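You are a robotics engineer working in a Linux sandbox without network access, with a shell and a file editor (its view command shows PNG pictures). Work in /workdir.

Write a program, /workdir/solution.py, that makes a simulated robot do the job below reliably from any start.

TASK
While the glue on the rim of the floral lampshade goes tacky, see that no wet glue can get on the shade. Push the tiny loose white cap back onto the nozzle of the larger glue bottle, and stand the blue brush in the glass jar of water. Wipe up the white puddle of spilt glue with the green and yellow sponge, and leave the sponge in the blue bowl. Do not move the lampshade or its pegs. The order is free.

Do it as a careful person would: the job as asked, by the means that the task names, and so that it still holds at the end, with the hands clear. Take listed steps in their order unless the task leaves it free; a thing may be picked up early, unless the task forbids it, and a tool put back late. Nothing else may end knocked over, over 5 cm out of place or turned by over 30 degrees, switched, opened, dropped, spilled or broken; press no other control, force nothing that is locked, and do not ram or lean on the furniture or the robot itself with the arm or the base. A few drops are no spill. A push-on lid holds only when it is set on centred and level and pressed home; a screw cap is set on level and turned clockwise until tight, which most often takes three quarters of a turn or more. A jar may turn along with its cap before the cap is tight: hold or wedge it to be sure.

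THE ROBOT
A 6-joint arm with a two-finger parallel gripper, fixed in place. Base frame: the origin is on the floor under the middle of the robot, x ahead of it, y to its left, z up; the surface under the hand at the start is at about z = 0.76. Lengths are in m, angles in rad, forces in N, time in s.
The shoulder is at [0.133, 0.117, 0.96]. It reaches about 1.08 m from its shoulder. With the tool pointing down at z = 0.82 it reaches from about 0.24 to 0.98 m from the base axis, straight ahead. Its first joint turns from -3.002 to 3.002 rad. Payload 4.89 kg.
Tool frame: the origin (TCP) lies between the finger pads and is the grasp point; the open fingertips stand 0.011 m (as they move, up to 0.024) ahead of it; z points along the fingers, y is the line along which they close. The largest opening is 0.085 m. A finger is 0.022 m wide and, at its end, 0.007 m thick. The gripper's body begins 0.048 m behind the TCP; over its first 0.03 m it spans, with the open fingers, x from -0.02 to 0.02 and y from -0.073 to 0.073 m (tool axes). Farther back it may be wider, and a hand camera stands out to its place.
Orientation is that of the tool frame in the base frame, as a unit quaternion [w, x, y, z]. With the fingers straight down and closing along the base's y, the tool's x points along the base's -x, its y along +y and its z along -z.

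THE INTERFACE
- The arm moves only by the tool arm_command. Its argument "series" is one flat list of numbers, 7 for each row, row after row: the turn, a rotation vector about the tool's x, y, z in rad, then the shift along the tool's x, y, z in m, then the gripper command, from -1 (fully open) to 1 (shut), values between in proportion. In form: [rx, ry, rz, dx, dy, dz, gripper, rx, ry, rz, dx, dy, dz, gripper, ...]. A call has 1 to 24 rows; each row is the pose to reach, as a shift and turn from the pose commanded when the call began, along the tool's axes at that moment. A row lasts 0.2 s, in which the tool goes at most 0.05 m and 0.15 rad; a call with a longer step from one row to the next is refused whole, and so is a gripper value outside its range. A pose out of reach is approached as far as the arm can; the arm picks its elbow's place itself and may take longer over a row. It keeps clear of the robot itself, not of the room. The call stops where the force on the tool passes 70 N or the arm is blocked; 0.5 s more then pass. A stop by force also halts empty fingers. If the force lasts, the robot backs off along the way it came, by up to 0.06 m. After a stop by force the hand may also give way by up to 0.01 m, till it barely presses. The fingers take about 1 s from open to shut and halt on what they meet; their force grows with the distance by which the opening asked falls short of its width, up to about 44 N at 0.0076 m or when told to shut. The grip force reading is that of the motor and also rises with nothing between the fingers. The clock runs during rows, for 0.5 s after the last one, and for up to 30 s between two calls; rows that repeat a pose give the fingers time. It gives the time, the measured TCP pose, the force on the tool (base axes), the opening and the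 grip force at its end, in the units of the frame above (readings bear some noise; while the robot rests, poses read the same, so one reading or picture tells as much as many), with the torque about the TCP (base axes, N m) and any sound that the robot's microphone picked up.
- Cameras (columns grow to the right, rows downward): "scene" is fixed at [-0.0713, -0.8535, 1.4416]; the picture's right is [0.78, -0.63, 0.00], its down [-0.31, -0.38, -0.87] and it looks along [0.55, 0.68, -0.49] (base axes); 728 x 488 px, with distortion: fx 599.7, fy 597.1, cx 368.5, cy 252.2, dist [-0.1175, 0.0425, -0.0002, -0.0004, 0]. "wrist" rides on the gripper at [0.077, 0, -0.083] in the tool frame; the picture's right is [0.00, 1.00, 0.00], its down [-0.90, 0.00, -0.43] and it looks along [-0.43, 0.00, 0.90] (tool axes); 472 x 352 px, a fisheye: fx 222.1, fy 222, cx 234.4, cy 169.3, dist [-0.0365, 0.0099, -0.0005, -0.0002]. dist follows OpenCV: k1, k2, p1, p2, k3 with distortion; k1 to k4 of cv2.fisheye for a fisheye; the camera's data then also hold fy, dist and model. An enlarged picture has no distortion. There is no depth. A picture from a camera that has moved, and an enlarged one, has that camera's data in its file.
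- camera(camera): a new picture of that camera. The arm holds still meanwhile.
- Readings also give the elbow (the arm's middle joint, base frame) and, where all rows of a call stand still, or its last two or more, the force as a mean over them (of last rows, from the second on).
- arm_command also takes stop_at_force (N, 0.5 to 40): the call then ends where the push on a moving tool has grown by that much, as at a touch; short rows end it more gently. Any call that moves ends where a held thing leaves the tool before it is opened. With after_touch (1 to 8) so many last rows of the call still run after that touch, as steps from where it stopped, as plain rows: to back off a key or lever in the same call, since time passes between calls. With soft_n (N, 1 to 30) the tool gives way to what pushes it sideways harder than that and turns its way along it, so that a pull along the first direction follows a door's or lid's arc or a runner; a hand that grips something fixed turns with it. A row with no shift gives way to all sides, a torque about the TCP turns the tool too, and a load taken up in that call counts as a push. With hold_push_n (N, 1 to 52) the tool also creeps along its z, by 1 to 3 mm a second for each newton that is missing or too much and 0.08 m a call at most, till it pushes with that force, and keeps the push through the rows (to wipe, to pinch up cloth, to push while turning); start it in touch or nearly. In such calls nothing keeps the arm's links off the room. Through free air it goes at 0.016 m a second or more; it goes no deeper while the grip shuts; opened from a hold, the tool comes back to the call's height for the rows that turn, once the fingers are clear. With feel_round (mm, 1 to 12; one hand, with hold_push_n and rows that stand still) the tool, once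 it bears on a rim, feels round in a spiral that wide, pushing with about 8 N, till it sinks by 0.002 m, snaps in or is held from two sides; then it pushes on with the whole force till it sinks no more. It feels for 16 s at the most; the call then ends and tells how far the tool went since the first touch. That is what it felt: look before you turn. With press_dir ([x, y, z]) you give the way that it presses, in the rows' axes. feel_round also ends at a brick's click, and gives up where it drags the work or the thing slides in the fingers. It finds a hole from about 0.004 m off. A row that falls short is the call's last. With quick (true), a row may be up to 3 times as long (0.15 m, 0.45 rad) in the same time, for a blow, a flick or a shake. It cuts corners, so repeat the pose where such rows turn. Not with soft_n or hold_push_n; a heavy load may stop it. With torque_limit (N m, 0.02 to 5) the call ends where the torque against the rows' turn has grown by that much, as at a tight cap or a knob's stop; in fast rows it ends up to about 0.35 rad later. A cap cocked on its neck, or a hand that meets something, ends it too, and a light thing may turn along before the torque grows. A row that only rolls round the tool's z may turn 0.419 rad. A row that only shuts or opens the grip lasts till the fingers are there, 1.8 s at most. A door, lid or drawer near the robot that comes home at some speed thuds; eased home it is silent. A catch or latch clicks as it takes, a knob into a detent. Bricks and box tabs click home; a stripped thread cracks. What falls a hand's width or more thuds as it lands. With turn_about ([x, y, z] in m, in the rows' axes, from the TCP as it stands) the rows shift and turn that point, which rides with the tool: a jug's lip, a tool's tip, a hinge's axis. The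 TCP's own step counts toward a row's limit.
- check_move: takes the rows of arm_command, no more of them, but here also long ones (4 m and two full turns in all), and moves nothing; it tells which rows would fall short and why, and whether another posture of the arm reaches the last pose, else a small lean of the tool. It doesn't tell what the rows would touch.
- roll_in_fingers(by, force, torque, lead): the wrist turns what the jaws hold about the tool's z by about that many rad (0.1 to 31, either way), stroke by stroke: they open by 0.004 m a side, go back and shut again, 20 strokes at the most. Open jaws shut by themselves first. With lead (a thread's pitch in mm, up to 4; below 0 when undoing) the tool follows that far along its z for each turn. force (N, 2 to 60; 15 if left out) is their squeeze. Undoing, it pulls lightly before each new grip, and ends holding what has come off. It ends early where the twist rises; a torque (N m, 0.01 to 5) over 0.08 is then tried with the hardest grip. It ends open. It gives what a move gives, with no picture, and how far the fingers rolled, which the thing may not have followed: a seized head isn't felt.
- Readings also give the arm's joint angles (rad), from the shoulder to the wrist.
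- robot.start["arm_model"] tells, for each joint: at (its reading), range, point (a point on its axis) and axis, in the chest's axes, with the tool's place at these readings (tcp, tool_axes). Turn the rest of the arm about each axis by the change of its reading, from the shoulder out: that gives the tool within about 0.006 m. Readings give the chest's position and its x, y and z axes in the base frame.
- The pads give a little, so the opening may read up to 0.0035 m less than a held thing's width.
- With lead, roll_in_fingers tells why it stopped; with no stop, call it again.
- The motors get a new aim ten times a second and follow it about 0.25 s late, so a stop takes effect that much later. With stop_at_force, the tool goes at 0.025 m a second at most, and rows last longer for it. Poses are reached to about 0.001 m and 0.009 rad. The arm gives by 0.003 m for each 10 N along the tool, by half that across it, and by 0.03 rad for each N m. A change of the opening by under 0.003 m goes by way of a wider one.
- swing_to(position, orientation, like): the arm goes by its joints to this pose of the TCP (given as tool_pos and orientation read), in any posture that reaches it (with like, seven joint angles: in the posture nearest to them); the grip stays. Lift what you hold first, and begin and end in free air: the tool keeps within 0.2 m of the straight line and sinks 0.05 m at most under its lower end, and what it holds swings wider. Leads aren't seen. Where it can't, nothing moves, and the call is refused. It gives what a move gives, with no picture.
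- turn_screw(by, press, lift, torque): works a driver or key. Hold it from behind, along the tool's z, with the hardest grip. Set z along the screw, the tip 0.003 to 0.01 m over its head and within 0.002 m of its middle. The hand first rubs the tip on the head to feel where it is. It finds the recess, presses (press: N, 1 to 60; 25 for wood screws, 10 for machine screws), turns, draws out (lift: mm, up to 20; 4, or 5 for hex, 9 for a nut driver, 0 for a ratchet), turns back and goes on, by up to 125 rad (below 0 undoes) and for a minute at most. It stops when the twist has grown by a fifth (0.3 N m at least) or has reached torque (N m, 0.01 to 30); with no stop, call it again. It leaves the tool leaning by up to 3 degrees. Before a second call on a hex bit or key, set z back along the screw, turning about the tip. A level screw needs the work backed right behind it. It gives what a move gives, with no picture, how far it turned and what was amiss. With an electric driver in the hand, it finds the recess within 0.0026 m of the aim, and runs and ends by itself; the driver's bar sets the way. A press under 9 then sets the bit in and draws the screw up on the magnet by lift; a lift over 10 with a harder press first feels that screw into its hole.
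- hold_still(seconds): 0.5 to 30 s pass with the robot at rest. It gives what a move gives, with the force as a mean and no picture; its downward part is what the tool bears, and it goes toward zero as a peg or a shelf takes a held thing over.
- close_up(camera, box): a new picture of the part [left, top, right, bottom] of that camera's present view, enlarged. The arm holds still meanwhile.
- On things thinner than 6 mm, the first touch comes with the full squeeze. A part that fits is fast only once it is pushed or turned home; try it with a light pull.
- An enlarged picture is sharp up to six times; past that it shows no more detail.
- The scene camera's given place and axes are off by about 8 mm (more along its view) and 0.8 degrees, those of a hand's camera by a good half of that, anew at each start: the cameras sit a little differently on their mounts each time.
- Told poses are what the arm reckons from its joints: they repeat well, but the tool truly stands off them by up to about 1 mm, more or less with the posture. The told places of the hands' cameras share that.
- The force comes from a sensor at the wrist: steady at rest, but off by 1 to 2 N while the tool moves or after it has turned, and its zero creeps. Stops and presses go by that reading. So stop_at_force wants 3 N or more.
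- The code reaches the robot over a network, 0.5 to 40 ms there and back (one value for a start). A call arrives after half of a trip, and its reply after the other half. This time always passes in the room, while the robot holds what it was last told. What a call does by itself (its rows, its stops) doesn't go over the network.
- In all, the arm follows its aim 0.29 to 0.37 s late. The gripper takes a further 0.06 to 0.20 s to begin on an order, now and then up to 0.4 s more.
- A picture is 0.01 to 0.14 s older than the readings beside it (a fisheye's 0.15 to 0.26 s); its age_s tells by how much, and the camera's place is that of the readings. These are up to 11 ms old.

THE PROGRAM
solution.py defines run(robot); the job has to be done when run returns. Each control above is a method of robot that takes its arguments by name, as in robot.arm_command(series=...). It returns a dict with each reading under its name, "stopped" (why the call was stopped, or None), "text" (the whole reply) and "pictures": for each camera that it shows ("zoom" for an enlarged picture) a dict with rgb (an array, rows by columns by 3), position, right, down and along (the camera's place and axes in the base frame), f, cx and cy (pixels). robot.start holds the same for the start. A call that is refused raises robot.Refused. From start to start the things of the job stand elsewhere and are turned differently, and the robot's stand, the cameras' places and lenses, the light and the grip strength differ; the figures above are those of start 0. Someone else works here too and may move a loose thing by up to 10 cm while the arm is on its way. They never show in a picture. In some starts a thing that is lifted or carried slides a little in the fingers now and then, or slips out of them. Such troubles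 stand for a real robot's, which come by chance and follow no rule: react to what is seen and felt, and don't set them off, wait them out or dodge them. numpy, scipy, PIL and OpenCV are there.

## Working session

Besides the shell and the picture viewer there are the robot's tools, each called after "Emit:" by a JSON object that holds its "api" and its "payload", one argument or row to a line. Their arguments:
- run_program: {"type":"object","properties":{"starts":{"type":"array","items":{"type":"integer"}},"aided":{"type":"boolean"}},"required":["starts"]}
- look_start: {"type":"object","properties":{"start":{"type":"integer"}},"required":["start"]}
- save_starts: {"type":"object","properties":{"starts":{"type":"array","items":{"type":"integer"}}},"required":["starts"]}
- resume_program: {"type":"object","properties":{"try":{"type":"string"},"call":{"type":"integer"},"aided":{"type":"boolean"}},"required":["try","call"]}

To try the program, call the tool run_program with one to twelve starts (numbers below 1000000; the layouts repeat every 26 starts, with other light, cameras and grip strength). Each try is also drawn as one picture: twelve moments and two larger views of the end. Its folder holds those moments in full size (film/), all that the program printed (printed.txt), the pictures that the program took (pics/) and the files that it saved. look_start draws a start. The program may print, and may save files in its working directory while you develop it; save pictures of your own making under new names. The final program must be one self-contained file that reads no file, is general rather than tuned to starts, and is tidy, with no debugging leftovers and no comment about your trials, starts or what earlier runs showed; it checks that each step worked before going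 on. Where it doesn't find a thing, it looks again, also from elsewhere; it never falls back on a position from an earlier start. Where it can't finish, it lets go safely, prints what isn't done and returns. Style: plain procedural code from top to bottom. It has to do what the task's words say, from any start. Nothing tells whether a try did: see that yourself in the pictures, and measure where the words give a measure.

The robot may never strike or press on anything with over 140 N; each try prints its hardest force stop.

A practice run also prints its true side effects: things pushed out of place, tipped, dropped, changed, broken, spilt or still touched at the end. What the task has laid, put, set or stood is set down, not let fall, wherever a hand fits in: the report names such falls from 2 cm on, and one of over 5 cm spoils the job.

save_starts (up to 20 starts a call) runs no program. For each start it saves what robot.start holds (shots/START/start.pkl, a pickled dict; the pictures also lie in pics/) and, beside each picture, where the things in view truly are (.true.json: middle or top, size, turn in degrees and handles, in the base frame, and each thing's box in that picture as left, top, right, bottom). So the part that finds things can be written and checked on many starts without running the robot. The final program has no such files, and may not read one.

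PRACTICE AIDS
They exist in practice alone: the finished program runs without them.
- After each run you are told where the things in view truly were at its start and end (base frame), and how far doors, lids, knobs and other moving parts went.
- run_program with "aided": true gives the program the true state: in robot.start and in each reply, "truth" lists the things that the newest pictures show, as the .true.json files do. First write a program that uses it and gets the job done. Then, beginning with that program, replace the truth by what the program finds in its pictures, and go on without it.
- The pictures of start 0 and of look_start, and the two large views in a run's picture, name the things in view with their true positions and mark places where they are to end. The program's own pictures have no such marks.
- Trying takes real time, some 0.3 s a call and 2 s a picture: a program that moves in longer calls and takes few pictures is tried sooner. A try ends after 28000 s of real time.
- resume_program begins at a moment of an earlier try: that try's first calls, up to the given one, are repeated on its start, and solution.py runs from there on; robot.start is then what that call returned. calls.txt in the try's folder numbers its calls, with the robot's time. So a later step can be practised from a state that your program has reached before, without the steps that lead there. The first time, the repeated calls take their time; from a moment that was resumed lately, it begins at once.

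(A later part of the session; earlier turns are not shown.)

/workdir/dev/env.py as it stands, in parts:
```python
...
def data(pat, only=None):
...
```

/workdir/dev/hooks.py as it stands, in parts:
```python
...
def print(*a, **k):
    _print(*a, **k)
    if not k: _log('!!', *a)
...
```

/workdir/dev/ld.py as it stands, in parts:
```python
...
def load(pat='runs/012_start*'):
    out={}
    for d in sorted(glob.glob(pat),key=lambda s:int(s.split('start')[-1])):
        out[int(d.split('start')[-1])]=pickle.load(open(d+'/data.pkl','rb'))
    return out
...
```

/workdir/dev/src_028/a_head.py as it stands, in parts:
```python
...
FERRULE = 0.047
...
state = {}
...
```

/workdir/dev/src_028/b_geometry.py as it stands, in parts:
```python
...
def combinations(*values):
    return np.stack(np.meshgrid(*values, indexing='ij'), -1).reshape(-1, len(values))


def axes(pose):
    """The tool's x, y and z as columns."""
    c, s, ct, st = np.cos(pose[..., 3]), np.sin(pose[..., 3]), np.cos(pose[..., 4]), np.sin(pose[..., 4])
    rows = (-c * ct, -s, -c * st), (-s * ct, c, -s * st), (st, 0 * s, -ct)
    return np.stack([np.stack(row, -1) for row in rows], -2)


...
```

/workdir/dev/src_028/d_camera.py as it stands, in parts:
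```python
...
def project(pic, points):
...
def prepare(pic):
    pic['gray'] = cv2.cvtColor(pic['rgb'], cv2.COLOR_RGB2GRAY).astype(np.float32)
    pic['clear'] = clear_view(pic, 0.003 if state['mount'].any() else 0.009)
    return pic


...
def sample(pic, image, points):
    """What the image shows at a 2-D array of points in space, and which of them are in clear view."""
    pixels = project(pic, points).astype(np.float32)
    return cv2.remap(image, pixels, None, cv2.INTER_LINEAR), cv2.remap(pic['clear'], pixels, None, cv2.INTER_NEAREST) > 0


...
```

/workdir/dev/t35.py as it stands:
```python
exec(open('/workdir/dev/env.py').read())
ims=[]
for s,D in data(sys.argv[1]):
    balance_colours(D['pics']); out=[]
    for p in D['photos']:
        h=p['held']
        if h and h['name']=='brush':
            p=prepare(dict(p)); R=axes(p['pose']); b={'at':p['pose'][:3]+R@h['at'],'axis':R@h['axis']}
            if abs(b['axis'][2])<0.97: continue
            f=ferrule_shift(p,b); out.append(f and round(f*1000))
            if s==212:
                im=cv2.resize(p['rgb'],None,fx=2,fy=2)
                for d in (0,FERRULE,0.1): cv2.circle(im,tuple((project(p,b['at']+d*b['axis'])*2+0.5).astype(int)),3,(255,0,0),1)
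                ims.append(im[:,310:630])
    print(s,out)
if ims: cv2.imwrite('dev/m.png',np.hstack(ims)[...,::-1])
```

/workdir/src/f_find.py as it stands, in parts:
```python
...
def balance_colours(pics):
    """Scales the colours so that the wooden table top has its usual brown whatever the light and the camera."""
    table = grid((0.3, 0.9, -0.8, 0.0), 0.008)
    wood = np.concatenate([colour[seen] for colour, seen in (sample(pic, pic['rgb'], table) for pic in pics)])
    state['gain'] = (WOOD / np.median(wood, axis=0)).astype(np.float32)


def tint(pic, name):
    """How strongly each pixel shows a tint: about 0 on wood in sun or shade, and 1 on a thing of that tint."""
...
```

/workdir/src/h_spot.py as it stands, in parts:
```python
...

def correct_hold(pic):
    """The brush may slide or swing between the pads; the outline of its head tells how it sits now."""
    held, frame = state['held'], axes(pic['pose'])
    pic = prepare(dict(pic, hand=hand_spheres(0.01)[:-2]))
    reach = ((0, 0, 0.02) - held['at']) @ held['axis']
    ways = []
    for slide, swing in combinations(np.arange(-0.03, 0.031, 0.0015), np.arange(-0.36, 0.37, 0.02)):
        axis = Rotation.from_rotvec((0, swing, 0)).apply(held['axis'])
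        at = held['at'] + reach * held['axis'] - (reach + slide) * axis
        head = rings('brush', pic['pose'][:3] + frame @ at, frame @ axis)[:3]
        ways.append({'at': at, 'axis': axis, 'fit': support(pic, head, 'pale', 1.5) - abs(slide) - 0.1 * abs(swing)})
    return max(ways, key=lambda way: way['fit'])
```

```bash
cd /workdir && python3 - <<'E'
s=open('src/h_spot.py').read()
i=s.index('\n\ndef correct_hold')
open('src/h_spot.py','w').write(s[:i].rstrip('\n')+'\n')
E
tail -5 src/h_spot.py; head -3 src/i_plan.py
cat > dev/t37.py <<'E'
exec(open('/workdir/dev/env.py').read())
def fs(pic, brush, kind):
    along = np.arange(0, 0.1, 0.001)
    strip = brush['at'] + along[:, None, None] * brush['axis'] + np.zeros((1, 2, 3))
    T={'blue':lambda:tint(pic,'blue'),'aqua':lambda:tint(pic,'aqua'),'max':lambda:np.maximum(tint(pic,'blue'),tint(pic,'aqua'))}[kind]()
    blue = np.clip(sample(pic, T, strip)[0][:, 0], 0, 1)
    steps = [blue[i:i + 20].mean() - blue[i - 20:i].mean() for i in range(20, 80)]
    return (round((along[20 + np.argmax(steps)] - FERRULE)*1000), round(float(max(steps)),2))
for s,D in data(sys.argv[1]):
    balance_colours(D['pics']); out=[]
    for p in D.get('photos',[]):
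        h=p['held']
        if h and h['name']=='brush':
            p=prepare(dict(p)); R=axes(p['pose']); b={'at':p['pose'][:3]+R@h['at'],'axis':R@h['axis']}
            if abs(b['axis'][2])<0.97 or b['at'][2]<0.8: continue
            out.append([fs(p,b,k) for k in ('blue','aqua','max')])
    print(s,'held',out[-2:])
    out=[]
    for r in D['records']:
        if r['name']=='brush' and r['ok']:
            z=prepare(dict(r['zooms'][0])); out.append([fs(z,r['after'],k) for k in ('blue','aqua','max')])
    print(s,'   lying',out[:3])
E
python3 dev/t37.py 'runs/029_start*'; python3 dev/t37.py 'runs/019_start*'; python3 dev/t37.py 'runs/020_start*'
```

```text
        places.append(found['at'] + shift * found['axis'])
    if np.linalg.norm(places[0] - places[-1]) > 0.008:
        return False
    things[name].update(at=np.mean(places, axis=0), axis=found['axis'])
    return True
# ---------------------------------------------------------------- keeping clear

def footprint(name):
209 held [[(5, 0.82), (5, 0.98), (5, 0.98)], [(5, 0.83), (5, 0.98), (5, 0.98)]]
209    lying [[(0, 0.99), (0, 0.99), (0, 0.99)], [(0, 0.98), (0, 0.98), (0, 0.98)], [(1, 0.97), (2, 0.98), (1, 0.97)]]
212 held [[(0, 1.0), (0, 0.99), (0, 0.99)], [(1, 1.0), (1, 0.99), (1, 0.99)]]
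212    lying [[(0, 0.99), (0, 0.77), (0, 0.78)], [(0, 0.98), (0, 0.71), (0, 0.71)], [(1, 0.98), (1, 0.8), (1, 0.8)]]
213 held [[(-2, 0.99), (-2, 0.98), (-2, 0.99)], [(-1, 1.0), (-2, 0.98), (-2, 0.98)]]
213    lying [[(0, 0.97), (0, 0.98), (0, 0.98)], [(0, 0.96), (-1, 0.97), (-1, 0.97)]]
214 held [[(1, 0.74), (2, 0.81), (1, 0.85)], [(1, 0.76), (2, 0.83), (1, 0.85)]]
214    lying [[(0, 0.98), (1, 0.98), (0, 0.98)], [(0, 0.98), (1, 0.98), (0, 0.98)]]
218 held [[(-1, 1.0), (-1, 0.99), (-1, 0.99)], [(-1, 1.0), (-1, 0.98), (-1, 0.98)]]
218    lying [[(0, 0.98), (0, 0.98), (0, 0.98)], [(0, 0.98), (-1, 0.98), (-1, 0.98)]]
230 held [[(0, 0.98), (1, 0.98), (0, 0.98)], [(0, 0.98), (0, 0.98), (0, 0.98)]]
230    lying [[(0, 0.86), (0, 0.98), (0, 0.86)], [(0, 0.97), (1, 0.98), (0, 0.97)]]
232 held [[(-1, 0.99), (-1, 0.98), (-1, 0.99)], [(-1, 1.0), (-1, 0.99), (-1, 0.99)]]
232    lying [[(0, 0.98), (-1, 0.97), (-1, 0.97)], [(0, 0.95), (0, 0.98), (0, 0.95)]]
233 held [[(-1, 0.99), (-1, 0.98), (-1, 0.99)], [(-1, 0.98), (-1, 0.98), (-1, 0.98)]]
233    lying [[(0, 1.0), (0, 0.67), (0, 0.68)], [(0, 1.0), (0, 0.68), (0, 0.68)]]
3 held [[(-1, 0.98), (0, 0.99), (-1, 0.98)]]
3    lying [[(0, 0.99), (0, 0.98), (0, 0.98)], [(0, 0.99), (0, 0.99), (0, 0.99)]]
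9 held [[(0, 0.58), (0, 0.57), (0, 0.6)]]
9    lying [[(0, 0.98), (-1, 0.98), (-1, 0.99)], [(0, 0.98), (0, 0.95), (0, 0.96)]]
11 held [[(0, 0.98), (-1, 0.98), (-1, 0.98)]]
11    lying [[(0, 0.97), (0, 0.84), (0, 0.84)], [(0, 0.99), (0, 0.94), (0, 0.94)]]
12 held [[(0, 0.84), (-1, 0.97), (-1, 0.97)]]
12    lying [[(0, 1.0), (0, 0.99), (0, 0.99)], [(0, 0.99), (0, 0.96), (0, 0.96)]]
13 held [[(1, 1.0), (1, 0.98), (1, 0.98)]]
13    lying [[(0, 0.96), (0, 0.97), (0, 0.97)], [(2, 0.99), (2, 0.8), (2, 0.81)], [(0, 0.83), (1, 0.86), (0, 0.83)]]
14 held [[(-1, 0.72), (-2, 0.91), (-2, 0.91)]]
14    lying [[(0, 0.98), (0, 0.98), (0, 0.98)], [(0, 0.98), (-1, 0.98), (-1, 0.98)]]
15 held [[(0, 1.0), (0, 0.99), (0, 0.99)]]
15    lying [[(0, 0.9), (0, 0.96), (0, 0.9)], [(0, 0.97), (1, 0.98), (0, 0.97)]]
24 held [[(0, 0.98), (0, 0.98), (0, 0.97)]]
24    lying [[(0, 0.95), (0, 0.97), (0, 0.94)], [(0, 0.98), (0, 0.97), (0, 0.97)]]
16 held [[(-1, 0.98), (-1, 0.98), (-1, 0.98)], [(-1, 0.98), (-1, 0.97), (-1, 0.98)]]
16    lying [[(0, 0.98), (0, 0.98), (0, 0.98)], [(0, 0.96), (1, 0.96), (0, 0.96)]]
17 held [[(5, 0.96), (4, 0.97), (4, 0.97)], [(5, 0.97), (4, 0.97), (4, 0.97)]]
17    lying [[(0, 0.99), (0, 0.98), (0, 0.99)], [(0, 0.98), (0, 0.99), (0, 0.98)], [(-3, 0.98), (-3, 0.69), (-3, 0.69)]]
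18 held [[(1, 0.91), (1, 0.96), (1, 0.97)], [(1, 0.93), (1, 0.96), (1, 0.97)]]
18    lying [[(0, 0.99), (0, 0.97), (0, 0.98)], [(0, 0.98), (0, 0.88), (0, 0.88)], [(3, 0.98), (3, 0.9), (3, 0.89)]]
19 held [[(-1, 0.98), (-2, 0.98), (-2, 0.98)], [(-1, 0.99), (-2, 0.98), (-2, 0.98)]]
19    lying [[(0, 0.99), (0, 0.84), (0, 0.84)], [(0, 0.98), (0, 0.78), (0, 0.78)]]
20 held [[(1, 1.0), (1, 0.98), (1, 1.0)], [(1, 1.0), (1, 0.99), (1, 1.0)]]
20    lying [[(0, 0.96), (0, 0.99), (0, 0.96)], [(6, 0.99), (7, 0.13), (7, 0.13)], [(0, 0.84), (0, 0.77), (0, 0.77)]]
21 held [[(0, 0.97), (0, 0.96), (0, 0.97)], [(0, 0.94), (-1, 0.97), (-1, 0.97)]]
21    lying [[(0, 1.0), (0, 0.98), (0, 0.98)], [(0, 0.98), (0, 0.97), (0, 0.97)]]
```

```bash
cd /workdir && cat > dev/t38.py <<'E'
exec(open('/workdir/dev/t37.py').read().split('for s,D')[0])
for s,D in data('runs/029_start212'):
    balance_colours(D['pics'])
    for p in D.get('photos',[]):
        h=p['held']
        if h and h['name']=='brush':
            p=prepare(dict(p)); R=axes(p['pose']); b={'at':p['pose'][:3]+R@h['at'],'axis':R@h['axis']}
            print(p['n'],np.round(b['axis'],2),np.round(b['at'],3),[fs(p,b,k) for k in ('blue','aqua','max')])
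E
python3 dev/t38.py; python3 dev/t35.py runs/029_start212; cat runs/029_start212/printed.txt
```

```text
260 [-0. -0.  1.] [ 0.534 -0.332  0.875] [(32, 0.51), (1, 0.39), (1, 0.39)]
265 [-0.75 -0.43  0.5 ] [ 0.631 -0.276  0.911] [(1, 0.99), (1, 0.96), (1, 0.96)]
270 [ 0.61 -0.62  0.5 ] [ 0.454 -0.251  0.911] [(0, 0.99), (0, 0.71), (0, 0.72)]
276 [-0. -0.  1.] [ 0.534 -0.331  0.875] [(32, 0.52), (32, 0.37), (32, 0.37)]
284 [0. 0. 1.] [ 0.534 -0.331  0.875] [(0, 1.0), (0, 0.99), (0, 0.99)]
289 [0.43 0.75 0.5 ] [ 0.478 -0.429  0.911] [(0, 0.96), (0, 0.89), (0, 0.89)]
294 [ 0.61 -0.61  0.5 ] [ 0.455 -0.251  0.911] [(0, 0.98), (0, 0.75), (0, 0.75)]
300 [-0. -0.  1.] [ 0.533 -0.331  0.875] [(1, 1.0), (1, 0.99), (1, 0.99)]
306 [-0. -0.  1.] [ 0.534 -0.331  0.764] [(32, 0.1), (-11, 0.15), (-11, 0.15)]
212 [32, 32, np.float64(0.0), 1, None]
Setback: a move ended early: the thing has left the fingers
Setback: the brush has slid in the fingers
All done.
```

View /workdir/dev/m.png

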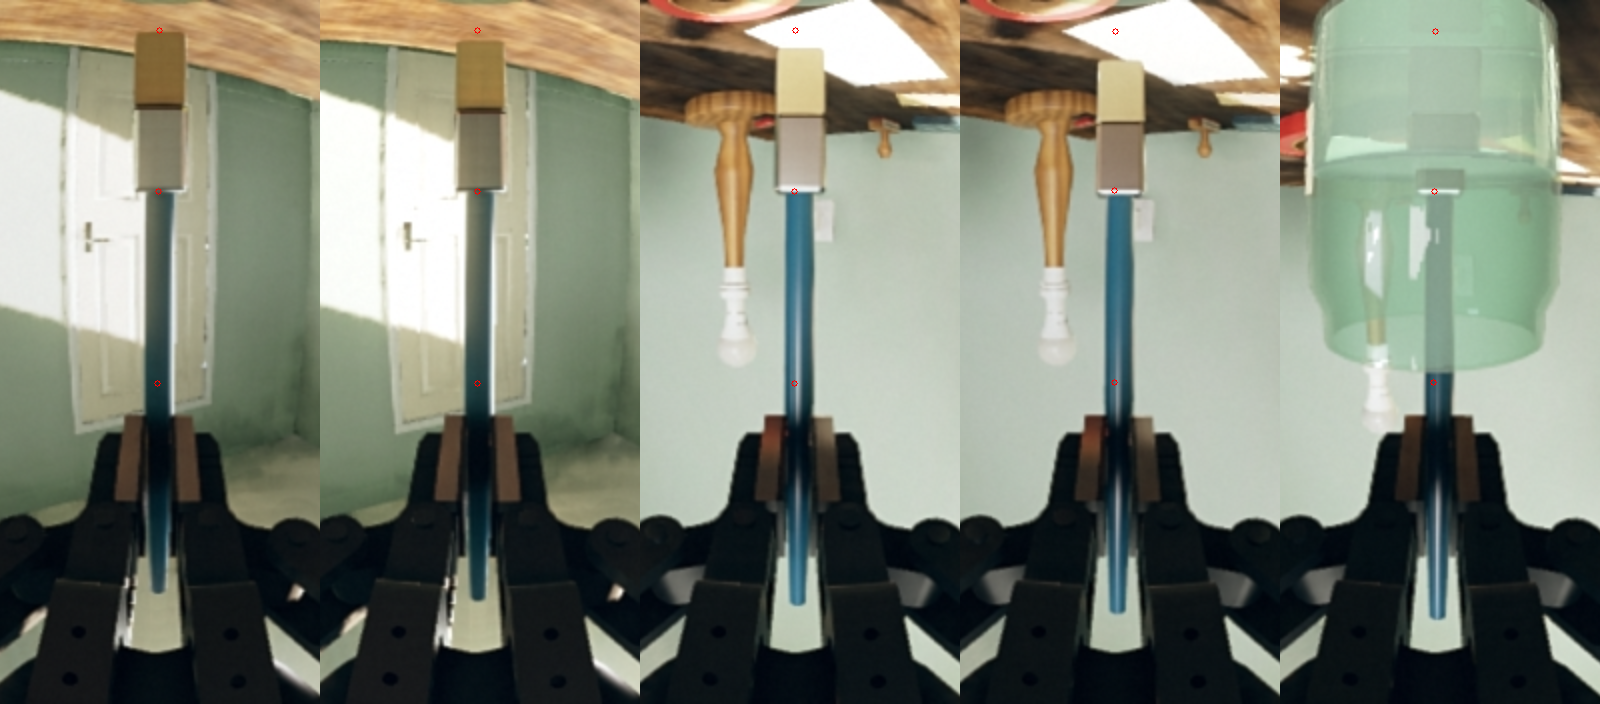

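```bash
cd /workdir && cat > dev/t39.py <<'E'
exec(open('/workdir/dev/env.py').read())
def teal(pic):
    r, g, b = np.moveaxis(cv2.GaussianBlur(pic['rgb'], (0, 0), 0.6) * state['gain'], -1, 0)
    return (4*(b - r) / (b + r + 20)).astype(np.float32)
def hold(pic, held):
    frame = axes(pic['pose'])
    reach = ((0, 0, 0.02) - held['at']) @ held['axis']
    slide, swing = combinations(np.arange(-0.03, 0.0301, 0.001), np.arange(-0.36, 0.361, 0.015)).T
    axis = Rotation.from_rotvec(np.outer(swing, (0, 1, 0))).apply(held['axis'])
    at = held['at'] + reach * held['axis'] - (reach + slide)[:, None] * axis
    d=np.arange(-0.0095,0.01,0.001)
    along=np.r_[FERRULE+d, 0.185-d]
    pts = pic['pose'][:3] + (at[:, None] + along[:, None] * axis[:, None]) @ frame.T
    v = np.clip(sample(pic, teal(pic), pts)[0], 0, 1)
    w=np.r_[np.sign(d),np.sign(d)]/10
    a=v[:,:20]@w[:20]; b=v[:,20:]@w[20:]
    fit = a+b - 2*np.abs(slide) - 0.4*np.abs(swing)
    k=np.argmax(fit)
    return at[k],axis[k],slide[k],swing[k],a[k],b[k]
ims=[]
for pat in sys.argv[1:]:
  for s,D in data(pat):
    if 'photos' not in D: continue
    balance_colours(D['pics'])
    for p in D['photos']:
        h=p['held']
        if h and h['name']=='brush':
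            p=prepare(dict(p)); R=axes(p['pose']); b={'at':p['pose'][:3]+R@h['at'],'axis':R@h['axis']}
            if abs(b['axis'][2])<0.9 or b['at'][2]<0.8: continue
            at,axis,sl,sw,a,bb=hold(p,h)
            t=p['truth'].get('glue brush'); e=e0=''
            if t:
                c=R.T@(np.array(t['centre'])-p['pose'][:3]); e=np.round((c-(at+0.0925*axis))*1000).tolist(),t.get('tilt'); e0=np.round((c-(h['at']+0.0925*h['axis']))*1000).tolist()
            print(pat[5:8],s,p['n'],'tilt %d reach %d'%(np.degrees(p['pose'][4]),1000*(((0,0,0.02)-h['at'])@h['axis'])),'slide %.0f swing %.1f  a %.2f b %.2f'%(sl*1000,np.degrees(sw),a,bb),e0,e)
            im=cv2.resize(p['rgb'],None,fx=1,fy=1)
            for dd in (0,FERRULE,0.185): cv2.circle(im,tuple((project(p,p['pose'][:3]+R@(at+dd*axis))+0.5).astype(int)),2,(255,0,0),1)
            ims.append(im[:,185:285])
while len(ims)%18: ims.append(ims[0]*0)
cv2.imwrite('dev/m.png',np.vstack([np.hstack(ims[i:i+18]) for i in range(0,len(ims),18)])[...,::-1])
E
python3 dev/t39.py 'runs/019_start*' 'runs/020_start*' 'runs/028_start*' 'runs/029_start*'
```

```text
019 3 199 tilt -79 reach 120 slide 1 swing -2.6  a 0.87 b 0.91 [-1.0, -0.0, 2.0] ([-1.0, -0.0, 0.0], 89)
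019 9 199 tilt -59 reach 122 slide 0 swing 0.0  a 0.55 b 0.70 [-2.0, -1.0, -0.0] ([-2.0, -1.0, -0.0], 90)
019 11 200 tilt -50 reach 122 slide 4 swing -4.3  a 0.74 b 0.36 [-2.0, 0.0, -1.0] ([-3.0, 0.0, -6.0], 90)
019 12 199 tilt -49 reach 123 slide 28 swing -18.9  a 0.81 b 0.32 [-1.0, 0.0, -1.0] ([-8.0, 0.0, -32.0], 90)
019 13 229 tilt -50 reach 124 slide -4 swing 3.4  a 0.93 b 0.67 [-2.0, 0.0, -1.0] ([1.0, 0.0, 3.0], 90)
019 14 202 tilt -60 reach 120 slide 1 swing 0.0  a 0.93 b 0.50 [-0.0, -0.0, 0.0] ([-1.0, -0.0, -0.0], 90)
019 15 199 tilt -49 reach 123 slide -4 swing 5.2  a 0.97 b 0.43 [-2.0, 1.0, -1.0] ([-0.0, 1.0, 4.0], 90)
019 24 199 tilt -79 reach 121 slide 1 swing -4.3  a 0.76 b 0.71 [-1.0, -0.0, -0.0] ([-2.0, -0.0, -3.0], 90)
020 16 258 tilt -49 reach 123 slide 30 swing -20.6  a 0.67 b 0.50 [-1.0, -1.0, -1.0] ([-7.0, -1.0, -34.0], 90)
020 16 263 tilt -49 reach 123 slide 28 swing -19.8  a 0.74 b 0.41 [-1.0, -0.0, -1.0] ([-7.0, -0.0, -32.0], 90)
020 17 274 tilt -49 reach 137 slide -4 swing 0.0  a 0.95 b 0.94 [-4.0, 0.0, 0.0] ([-1.0, 0.0, 3.0], 93)
020 17 279 tilt -49 reach 137 slide -3 swing -0.9  a 0.96 b 0.88 [-3.0, -0.0, 1.0] ([0.0, -0.0, 2.0], 93)
020 18 211 tilt -70 reach 122 slide -8 swing -7.7  a 0.99 b 0.73 [-8.0, -1.0, 9.0] ([0.0, -1.0, 9.0], 110)
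020 18 226 tilt -69 reach 122 slide -13 swing -3.4  a 0.62 b 0.79 [-9.0, -1.0, 10.0] ([4.0, -1.0, 13.0], 110)
020 18 232 tilt -69 reach 122 slide -15 swing -2.6  a 0.54 b 0.80 [-9.0, -0.0, 9.0] ([5.0, -0.0, 14.0], 110)
020 18 247 tilt -69 reach 122 slide -9 swing -6.0  a 0.86 b 0.56 [-8.0, -1.0, 9.0] ([1.0, -1.0, 10.0], 110)
020 18 308 tilt -49 reach 123 slide -1 swing 0.0  a 0.91 b 0.17 [-2.0, -1.0, -1.0] ([-1.0, -1.0, -0.0], 90)
020 18 313 tilt -49 reach 123 slide -5 swing 6.0  a 0.89 b 0.20 [-2.0, -0.0, -1.0] ([-0.0, -0.0, 5.0], 90)
020 19 699 tilt -49 reach 123 slide 0 swing 0.0  a 0.73 b -0.00 [-1.0, -1.0, -1.0] ([-1.0, -1.0, -1.0], 89)
020 19 737 tilt -49 reach 123 slide 27 swing -18.0  a 0.94 b 0.15 [-0.0, 0.0, -1.0] ([-7.0, 0.0, -30.0], 90)
020 19 742 tilt -49 reach 123 slide 20 swing -14.6  a 0.95 b 0.11 [-1.0, -1.0, -1.0] ([-7.0, -1.0, -22.0], 90)
020 20 339 tilt -49 reach 124 slide -2 swing 0.0  a 0.92 b -0.00 [-3.0, -0.0, -2.0] ([-2.0, -0.0, -1.0], 90)
020 20 344 tilt -50 reach 124 slide -1 swing -0.9  a 0.93 b -0.00 [-3.0, -0.0, -2.0] ([-2.0, -0.0, -2.0], 90)
020 21 260 tilt -49 reach 124 slide -1 swing 1.7  a 0.94 b 0.27 [-2.0, -0.0, -1.0] ([-2.0, -0.0, 0.0], 89)
020 21 265 tilt -49 reach 124 slide -1 swing 2.6  a 0.91 b 0.21 [-1.0, -0.0, -1.0] ([-1.0, -0.0, 1.0], 89)
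028 11 189 tilt 80 reach 121 slide -4 swing -2.6  a 0.90 b 0.96 [5.0, 0.0, 1.0] ([1.0, 0.0, 2.0], 90)
028 11 204 tilt 80 reach 121 slide 0 swing -0.9  a 0.89 b 0.55 [4.0, -0.0, 1.0] ([4.0, -0.0, 1.0], 89)
028 11 216 tilt 79 reach 121 slide -4 swing -2.6  a 0.88 b 0.95 [5.0, -0.0, 1.0] ([1.0, -0.0, 3.0], 90)
028 11 231 tilt 79 reach 121 slide -4 swing -2.6  a 0.88 b 0.96 [5.0, -1.0, 1.0] ([1.0, -1.0, 3.0], 90)
028 11 300 tilt -49 reach 123 slide -8 swing 13.8  a 0.91 b 0.19 [-2.0, -1.0, 0.0] ([1.0, -1.0, 10.0], 90)
028 11 305 tilt -49 reach 123 slide -9 swing 14.6  a 0.97 b 0.18 [-2.0, -0.0, -0.0] ([1.0, -0.0, 10.0], 90)
028 14 166 tilt -70 reach 159 slide -7 swing 6.9  a 0.97 b 0.96 [-2.0, 0.0, -2.0] ([2.0, 0.0, 7.0], 90)
028 14 181 tilt -70 reach 159 slide 12 swing -9.5  a 0.91 b 0.63 [-3.0, -0.0, 1.0] ([-9.0, -0.0, -15.0], 93)
028 23 160 tilt -49 reach 159 slide 1 swing -4.3  a 0.94 b 0.54 [-4.0, -1.0, 4.0] ([-2.0, -1.0, -1.0], 94)
028 23 165 tilt -49 reach 159 slide 0 swing -3.4  a 0.90 b 0.91 [-4.0, -1.0, 4.0] ([-2.0, -1.0, 1.0], 94)
028 24 164 tilt -50 reach 125 slide -1 swing 1.7  a 0.80 b -0.00 [-3.0, 0.0, -4.0] ([-3.0, 0.0, -3.0], 90)
028 24 169 tilt -50 reach 125 slide -1 swing 1.7  a 0.77 b 0.01 [-3.0, 0.0, -4.0] ([-3.0, 0.0, -2.0], 90)
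029 209 342 tilt -50 reach 123 slide 12 swing -15.5  a 0.26 b 0.85  
029 209 347 tilt -50 reach 123 slide 12 swing -15.5  a 0.26 b 0.90  
029 212 260 tilt -79 reach 120 slide -30 swing 14.6  a 0.29 b 0.70  
029 212 276 tilt -79 reach 120 slide -30 swing 12.0  a 0.24 b 0.88  
029 212 284 tilt -79 reach 120 slide 1 swing -8.6  a 0.96 b 0.93  
029 212 300 tilt -80 reach 120 slide 2 swing -13.8  a 0.96 b 0.93  
029 213 204 tilt -49 reach 123 slide 1 swing 0.0  a 0.95 b -0.00  
029 213 209 tilt -49 reach 123 slide 1 swing 0.0  a 0.95 b -0.00  
029 214 203 tilt -50 reach 123 slide -2 swing 0.9  a 0.46 b 0.26  
029 214 208 tilt -50 reach 123 slide -2 swing 0.9  a 0.46 b 0.29  
029 218 204 tilt -49 reach 122 slide 8 swing -6.9  a 0.96 b 0.08  
029 218 209 tilt -49 reach 122 slide -8 swing 17.2  a 0.99 b 0.10  
029 230 205 tilt -50 reach 123 slide 0 swing -0.9  a 0.96 b -0.00  
029 230 210 tilt -50 reach 123 slide 0 swing -0.9  a 0.96 b -0.00  
029 232 205 tilt -80 reach 120 slide 1 swing -1.7  a 0.89 b 0.82  
029 232 221 tilt -80 reach 120 slide 1 swing -1.7  a 0.86 b 0.72  
029 233 205 tilt -49 reach 122 slide 26 swing -20.6  a 0.75 b 0.66  
029 233 210 tilt -49 reach 122 slide 26 swing -20.6  a 0.76 b 0.59  
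```

View /workdir/dev/m.png

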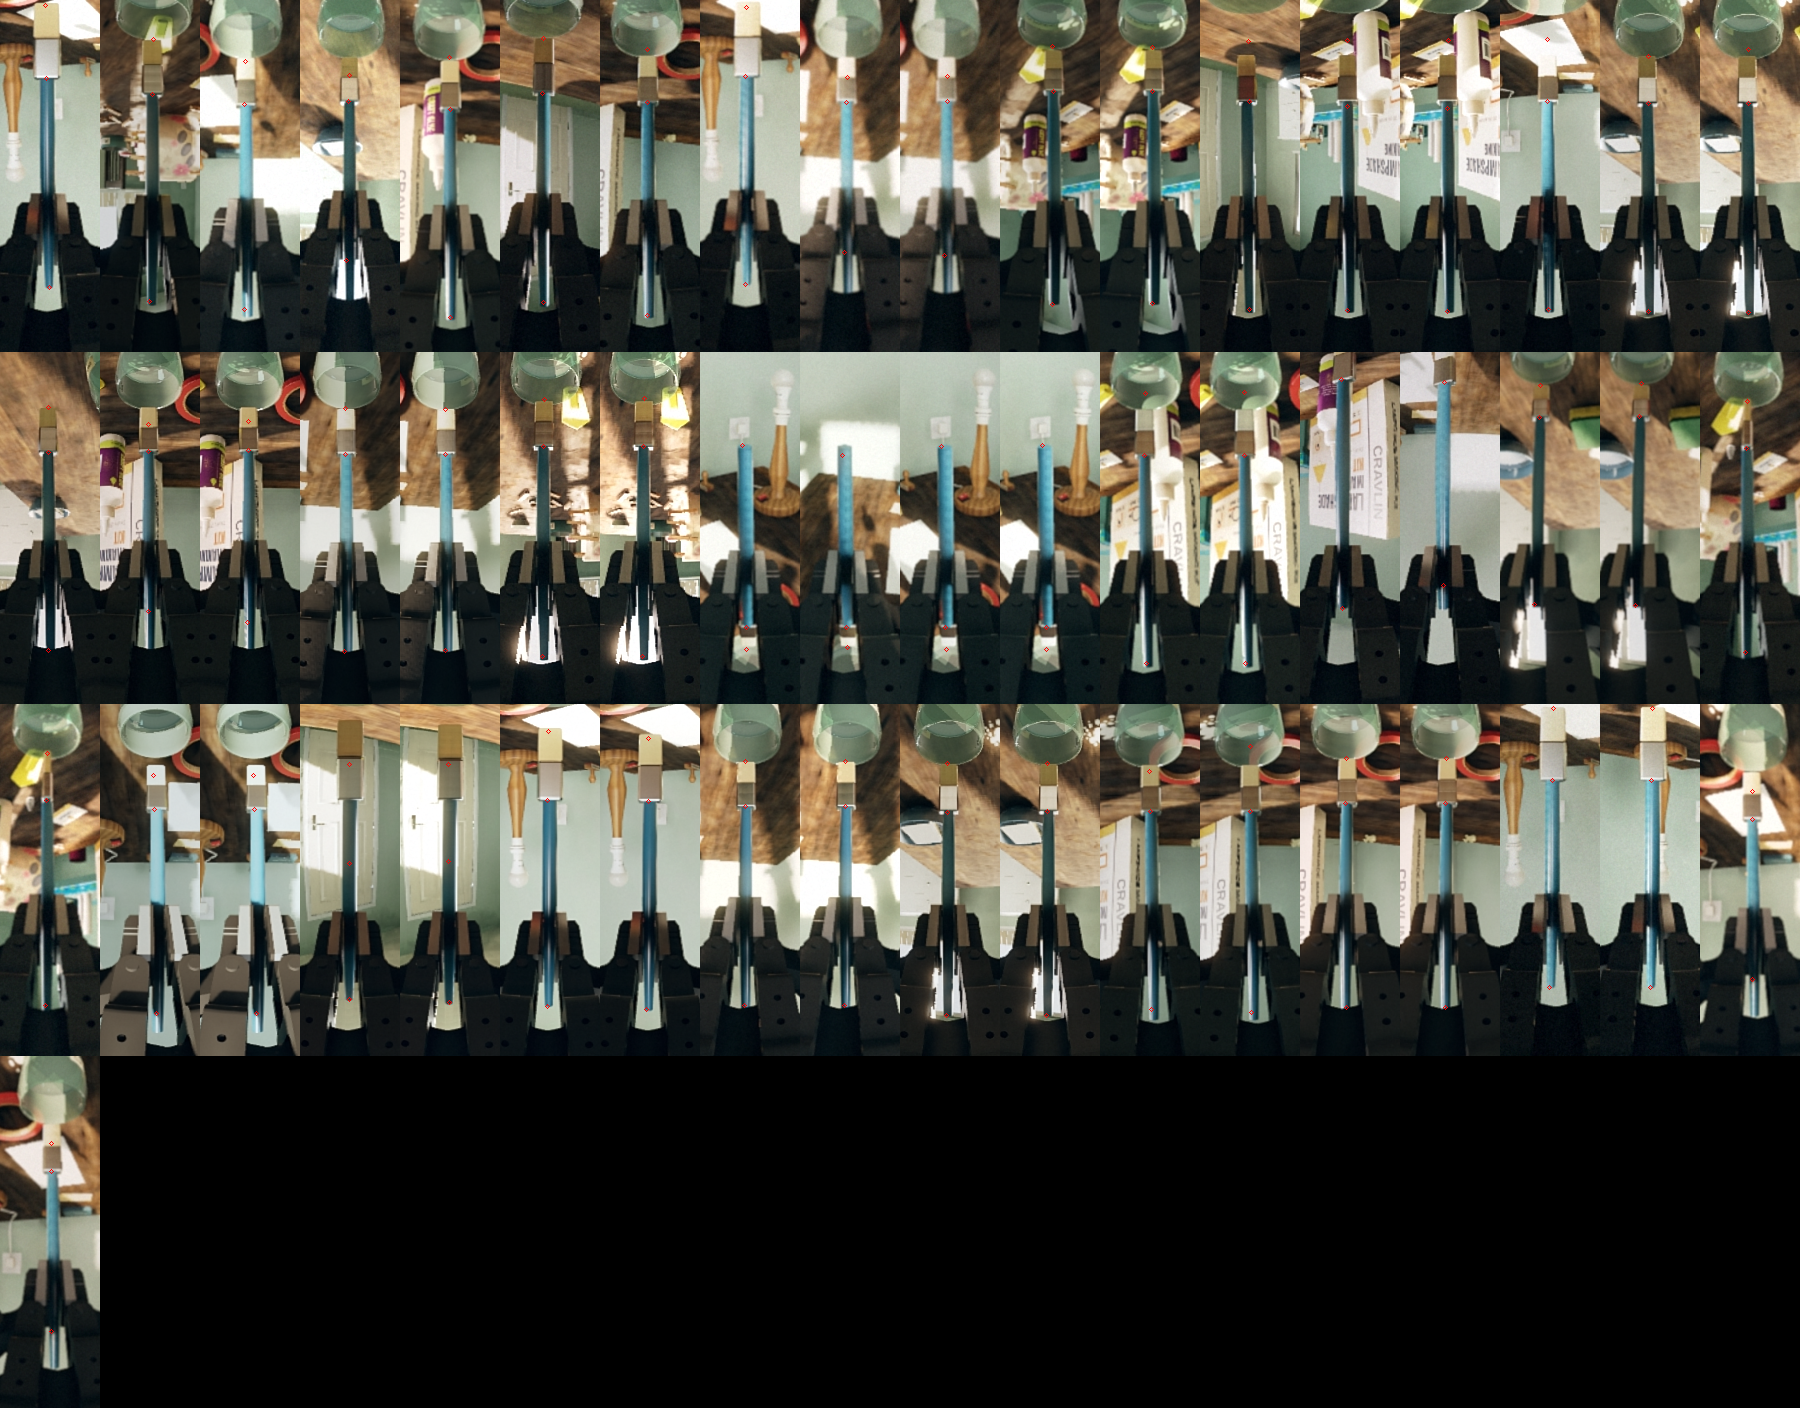

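```bash
cd /workdir && cat > dev/t40.py <<'E'
exec(open('/workdir/dev/env.py').read())
rowsI=[]; P=[]
for pat in ['runs/019_start*','runs/020_start*','runs/028_start*','runs/029_start*']:
  for s,D in data(pat):
    if 'photos' not in D: continue
    balance_colours(D['pics'])
    for p in D['photos']:
        h=p['held']
        if h and h['name']=='brush':
            p=prepare(dict(p)); R=axes(p['pose']); b={'at':p['pose'][:3]+R@h['at'],'axis':R@h['axis']}
            if abs(b['axis'][2])<0.9 or b['at'][2]<0.8: continue
            P.append((pat[5:8],s,{k:v for k,v in p.items() if k!='truth'},p['truth'].get('glue brush'),state['mount'].copy(),state['gain'].copy()))
            al=np.arange(-0.03,0.1,0.0002); ac=np.arange(-0.012,0.012,0.001)
            im=sample(p,p['rgb'],b['at']+al[None,:,None]*b['axis']+ac[:,None,None]*R[:,1])[0].copy()
            for d in (0,0.023,0.047): im[:4,int((d+0.03)/0.0002)]=(255,0,0)
            im=np.hstack([np.zeros((24,110,3),np.uint8),im]); cv2.putText(im,'%s %d %d'%(pat[6:8],s,np.degrees(p['pose'][4])),(0,16),0,0.45,(255,255,255))
            rowsI.append(im)
pickle.dump(P,open('dev/heldbrush.pkl','wb'))
if len(rowsI)%2: rowsI.append(rowsI[0]*0)
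n=len(rowsI)//2
cv2.imwrite('dev/m.png',np.hstack([np.vstack(rowsI[:n]),np.vstack(rowsI[n:])])[...,::-1])
E
python3 dev/t40.py
```

```text
(no output)
```

View /workdir/dev/m.png

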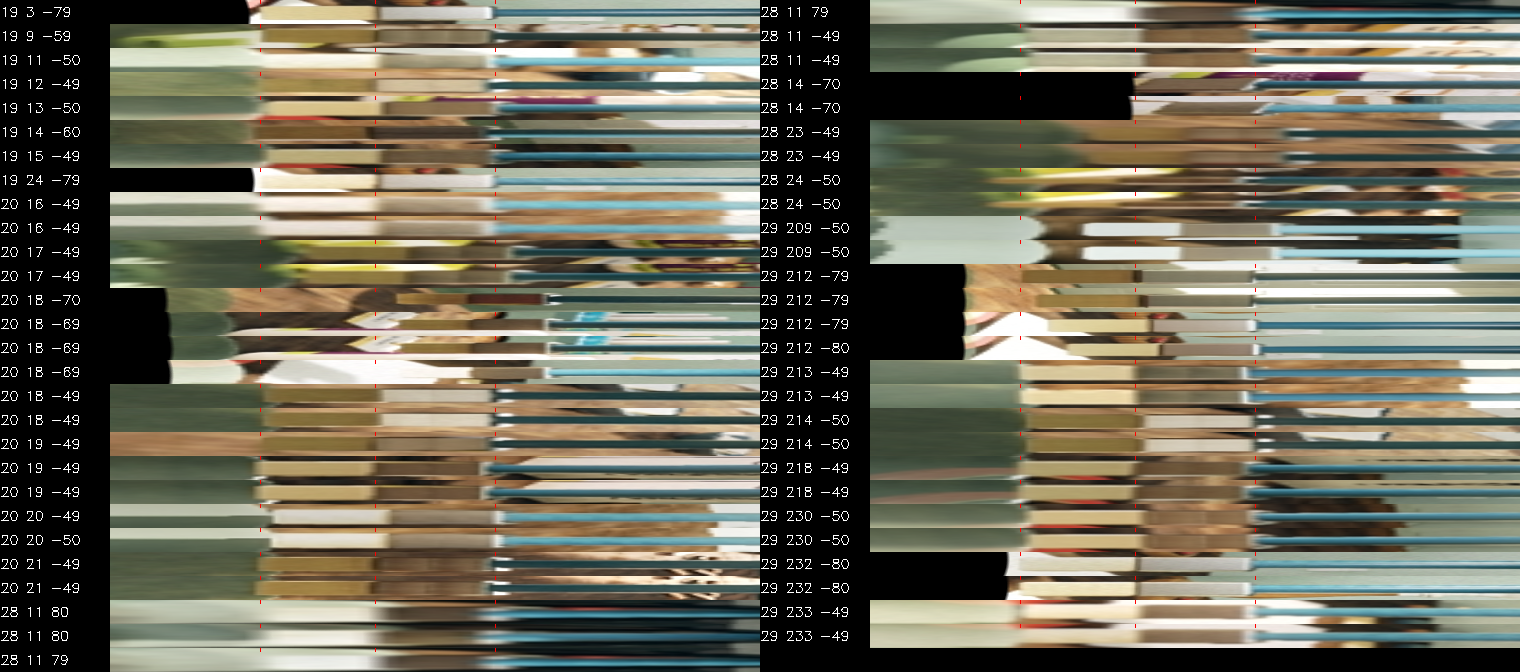

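```bash
cd /workdir && cat > dev/t41.py <<'E'
exec(open('/workdir/dev/env.py').read())
def hold(pic, held):
    frame = axes(pic['pose'])
    reach = ((0, 0, 0.02) - held['at']) @ held['axis']
    slide, swing = combinations(np.arange(-0.02, 0.0201, 0.001), np.arange(-0.4, 0.401, 0.01)).T
    axis = Rotation.from_rotvec(np.outer(swing, (0, 1, 0))).apply(held['axis'])
    at = held['at'] + reach * held['axis'] - (reach + slide)[:, None] * axis
    along = np.arange(-0.0045, 0.055, 0.001)
    pts = pic['pose'][:3] + (at[:, None] + along[:, None] * axis[:, None]) @ frame.T
    col = sample(pic, np.sqrt(pic['rgb'] * state['gain']), pts)[0]
    blue = np.clip(sample(pic, tint(pic, 'aqua'), pts)[0], 0, 1)
    parts = np.split(col, [5, 28, 51], axis=1)
    def step(i):
        d=np.linalg.norm(col[:, i:i+3].mean(1)-col[:, i-3:i].mean(1),axis=1); return d/(d+1.5)
    a,b=step(5),step(28)
    c=blue[:,52:].mean(1)-blue[:,44:52].mean(1)
    rough=[np.linalg.norm(p-p.mean(1,keepdims=True),axis=2).mean(1) for p in (col[:,6:27],col[:,29:48])]
    r=sum(x/(x+1.5) for x in rough)
    fit = a+b+c -r - 10*np.abs(slide) - 0.5*np.abs(swing)
    k=np.argmax(fit); k0=np.argmin(np.abs(slide)+np.abs(swing))
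    return at[k],axis[k],slide[k],swing[k],fit[k],fit[k0]
for run,s,p,t,m,g in pickle.load(open('dev/heldbrush.pkl','rb')):
    state['mount'],state['gain']=m,g; h=p['held']; R=axes(p['pose'])
    at,axis,sl,sw,f,f0=hold(p,h); e=e0=''
    if t:
        c=R.T@(np.array(t['centre'])-p['pose'][:3]); e=np.round((c-(at+0.0925*axis))*1000).tolist(),t.get('tilt'); e0=np.round((c-(h['at']+0.0925*h['axis']))*1000).tolist()
    print(run,s,p['n'],'tilt %d'%(np.degrees(p['pose'][4])),'slide %.0f swing %.1f  fit %.2f / %.2f'%(sl*1000,np.degrees(sw),f,f0),e0,e)
E
python3 dev/t41.py
```

```text
019 3 199 tilt -79 slide 1 swing 0.0  fit 2.03 / 1.99 [-1.0, -0.0, 2.0] ([-2.0, -0.0, 1.0], 89)
019 9 199 tilt -59 slide 0 swing -0.6  fit 1.56 / 1.47 [-2.0, -1.0, -0.0] ([-2.0, -1.0, -1.0], 90)
019 11 200 tilt -50 slide 2 swing -1.1  fit 1.70 / 1.64 [-2.0, 0.0, -1.0] ([-3.0, 0.0, -3.0], 90)
019 12 199 tilt -49 slide 0 swing 0.0  fit 1.75 / 1.75 [-1.0, 0.0, -1.0] ([-1.0, 0.0, -1.0], 90)
019 13 229 tilt -50 slide -1 swing 0.6  fit 2.11 / 2.11 [-2.0, 0.0, -1.0] ([-1.0, 0.0, -0.0], 90)
019 14 202 tilt -60 slide 2 swing -0.6  fit 1.91 / 1.35 [-0.0, -0.0, 0.0] ([-2.0, -0.0, -1.0], 90)
019 15 199 tilt -49 slide 2 swing -1.7  fit 2.21 / 2.14 [-2.0, 1.0, -1.0] ([-3.0, 1.0, -3.0], 90)
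019 24 199 tilt -79 slide 0 swing 0.6  fit 2.14 / 2.12 [-1.0, -0.0, -0.0] ([-1.0, -0.0, -0.0], 90)
020 16 258 tilt -49 slide 1 swing -0.6  fit 2.04 / 1.99 [-1.0, -1.0, -1.0] ([-1.0, -1.0, -2.0], 90)
020 16 263 tilt -49 slide 1 swing -0.6  fit 2.10 / 2.07 [-1.0, -0.0, -1.0] ([-2.0, -0.0, -1.0], 90)
020 17 274 tilt -49 slide -2 swing -2.3  fit 1.69 / -0.16 [-4.0, 0.0, 0.0] ([-1.0, 0.0, 0.0], 93)
020 17 279 tilt -49 slide -2 swing -1.7  fit 1.71 / -0.03 [-3.0, -0.0, 1.0] ([-0.0, -0.0, 1.0], 93)
020 18 211 tilt -70 slide 0 swing -20.6  fit 1.58 / -0.57 [-8.0, -1.0, 9.0] ([-3.0, -1.0, 0.0], 110)
020 18 226 tilt -69 slide 0 swing -20.6  fit 1.47 / -0.88 [-9.0, -1.0, 10.0] ([-4.0, -1.0, 1.0], 110)
020 18 232 tilt -69 slide 0 swing -21.2  fit 1.45 / -0.83 [-9.0, -0.0, 9.0] ([-3.0, -0.0, -0.0], 110)
020 18 247 tilt -69 slide 2 swing -22.3  fit 1.45 / 0.09 [-8.0, -1.0, 9.0] ([-4.0, -1.0, -3.0], 110)
020 18 308 tilt -49 slide 0 swing -0.6  fit 2.08 / 1.97 [-2.0, -1.0, -1.0] ([-2.0, -1.0, -1.0], 90)
020 18 313 tilt -49 slide 0 swing -0.6  fit 2.08 / 2.03 [-2.0, -0.0, -1.0] ([-2.0, -0.0, -1.0], 90)
020 19 699 tilt -49 slide 0 swing 0.0  fit 1.63 / 1.63 [-1.0, -1.0, -1.0] ([-1.0, -1.0, -1.0], 89)
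020 19 737 tilt -49 slide 3 swing -1.1  fit 2.21 / 2.04 [-0.0, 0.0, -1.0] ([-2.0, 0.0, -3.0], 90)
020 19 742 tilt -49 slide 3 swing -1.1  fit 2.22 / 2.07 [-1.0, -1.0, -1.0] ([-3.0, -1.0, -3.0], 90)
020 20 339 tilt -49 slide 0 swing -1.1  fit 2.27 / 1.39 [-3.0, -0.0, -2.0] ([-3.0, -0.0, -3.0], 90)
020 20 344 tilt -50 slide 1 swing -1.7  fit 2.32 / 1.57 [-3.0, -0.0, -2.0] ([-3.0, -0.0, -4.0], 90)
020 21 260 tilt -49 slide 2 swing -0.6  fit 1.78 / 1.63 [-2.0, -0.0, -1.0] ([-3.0, -0.0, -3.0], 89)
020 21 265 tilt -49 slide 2 swing -0.6  fit 1.82 / 1.31 [-1.0, -0.0, -1.0] ([-3.0, -0.0, -3.0], 89)
028 11 189 tilt 80 slide 7 swing 1.7  fit 1.36 / 1.30 [5.0, 0.0, 1.0] ([11.0, 0.0, -2.0], 90)
028 11 204 tilt 80 slide 5 swing 1.1  fit 1.70 / 1.53 [4.0, -0.0, 1.0] ([9.0, -0.0, -1.0], 89)
028 11 216 tilt 79 slide 4 swing 1.1  fit 1.50 / 1.39 [5.0, -0.0, 1.0] ([9.0, -0.0, -0.0], 90)
028 11 231 tilt 79 slide 5 swing 1.1  fit 1.54 / 1.42 [5.0, -1.0, 1.0] ([10.0, -1.0, -1.0], 90)
028 11 300 tilt -49 slide 0 swing -0.6  fit 1.66 / 1.63 [-2.0, -1.0, 0.0] ([-2.0, -1.0, 0.0], 90)
028 11 305 tilt -49 slide 0 swing -0.6  fit 1.75 / 1.55 [-2.0, -0.0, -0.0] ([-2.0, -0.0, -0.0], 90)
028 14 166 tilt -70 slide 0 swing 0.0  fit 1.65 / 1.65 [-2.0, 0.0, -2.0] ([-2.0, 0.0, -2.0], 90)
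028 14 181 tilt -70 slide -4 swing 2.3  fit 1.22 / 1.11 [-3.0, -0.0, 1.0] ([0.0, -0.0, 5.0], 93)
028 23 160 tilt -49 slide 1 swing -4.0  fit 1.31 / -0.50 [-4.0, -1.0, 4.0] ([-2.0, -1.0, -0.0], 94)
028 23 165 tilt -49 slide 0 swing -4.0  fit 1.38 / -0.45 [-4.0, -1.0, 4.0] ([-1.0, -1.0, 0.0], 94)
028 24 164 tilt -50 slide -1 swing 3.4  fit 1.81 / 0.44 [-3.0, 0.0, -4.0] ([-3.0, 0.0, -2.0], 90)
028 24 169 tilt -50 slide -1 swing 3.4  fit 1.87 / 0.51 [-3.0, 0.0, -4.0] ([-4.0, 0.0, -2.0], 90)
029 209 342 tilt -50 slide 0 swing -6.3  fit 2.32 / -0.83  
029 209 347 tilt -50 slide 0 swing -6.3  fit 2.31 / -0.78  
029 212 260 tilt -79 slide -1 swing 0.6  fit 1.44 / 1.29  
029 212 276 tilt -79 slide 2 swing -5.2  fit 1.02 / 0.77  
029 212 284 tilt -79 slide 1 swing -6.3  fit 1.78 / 0.59  
029 212 300 tilt -80 slide 0 swing -8.6  fit 1.96 / 0.07  
029 213 204 tilt -49 slide 3 swing -1.1  fit 2.09 / 1.96  
029 213 209 tilt -49 slide 3 swing -1.7  fit 2.10 / 1.98  
029 214 203 tilt -50 slide -1 swing 0.0  fit 1.85 / 1.45  
029 214 208 tilt -50 slide -1 swing 0.0  fit 1.87 / 1.41  
029 218 204 tilt -49 slide 2 swing -0.6  fit 2.13 / 1.97  
029 218 209 tilt -49 slide 2 swing -0.6  fit 2.11 / 1.95  
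029 230 205 tilt -50 slide 1 swing -1.1  fit 2.17 / 1.94  
029 230 210 tilt -50 slide 1 swing -1.1  fit 2.17 / 1.94  
029 232 205 tilt -80 slide 1 swing 0.0  fit 2.11 / 1.87  
029 232 221 tilt -80 slide 1 swing -0.6  fit 2.16 / 2.10  
029 233 205 tilt -49 slide 2 swing -1.7  fit 1.93 / 1.72  
029 233 210 tilt -49 slide 2 swing -1.7  fit 1.64 / 1.57  
```

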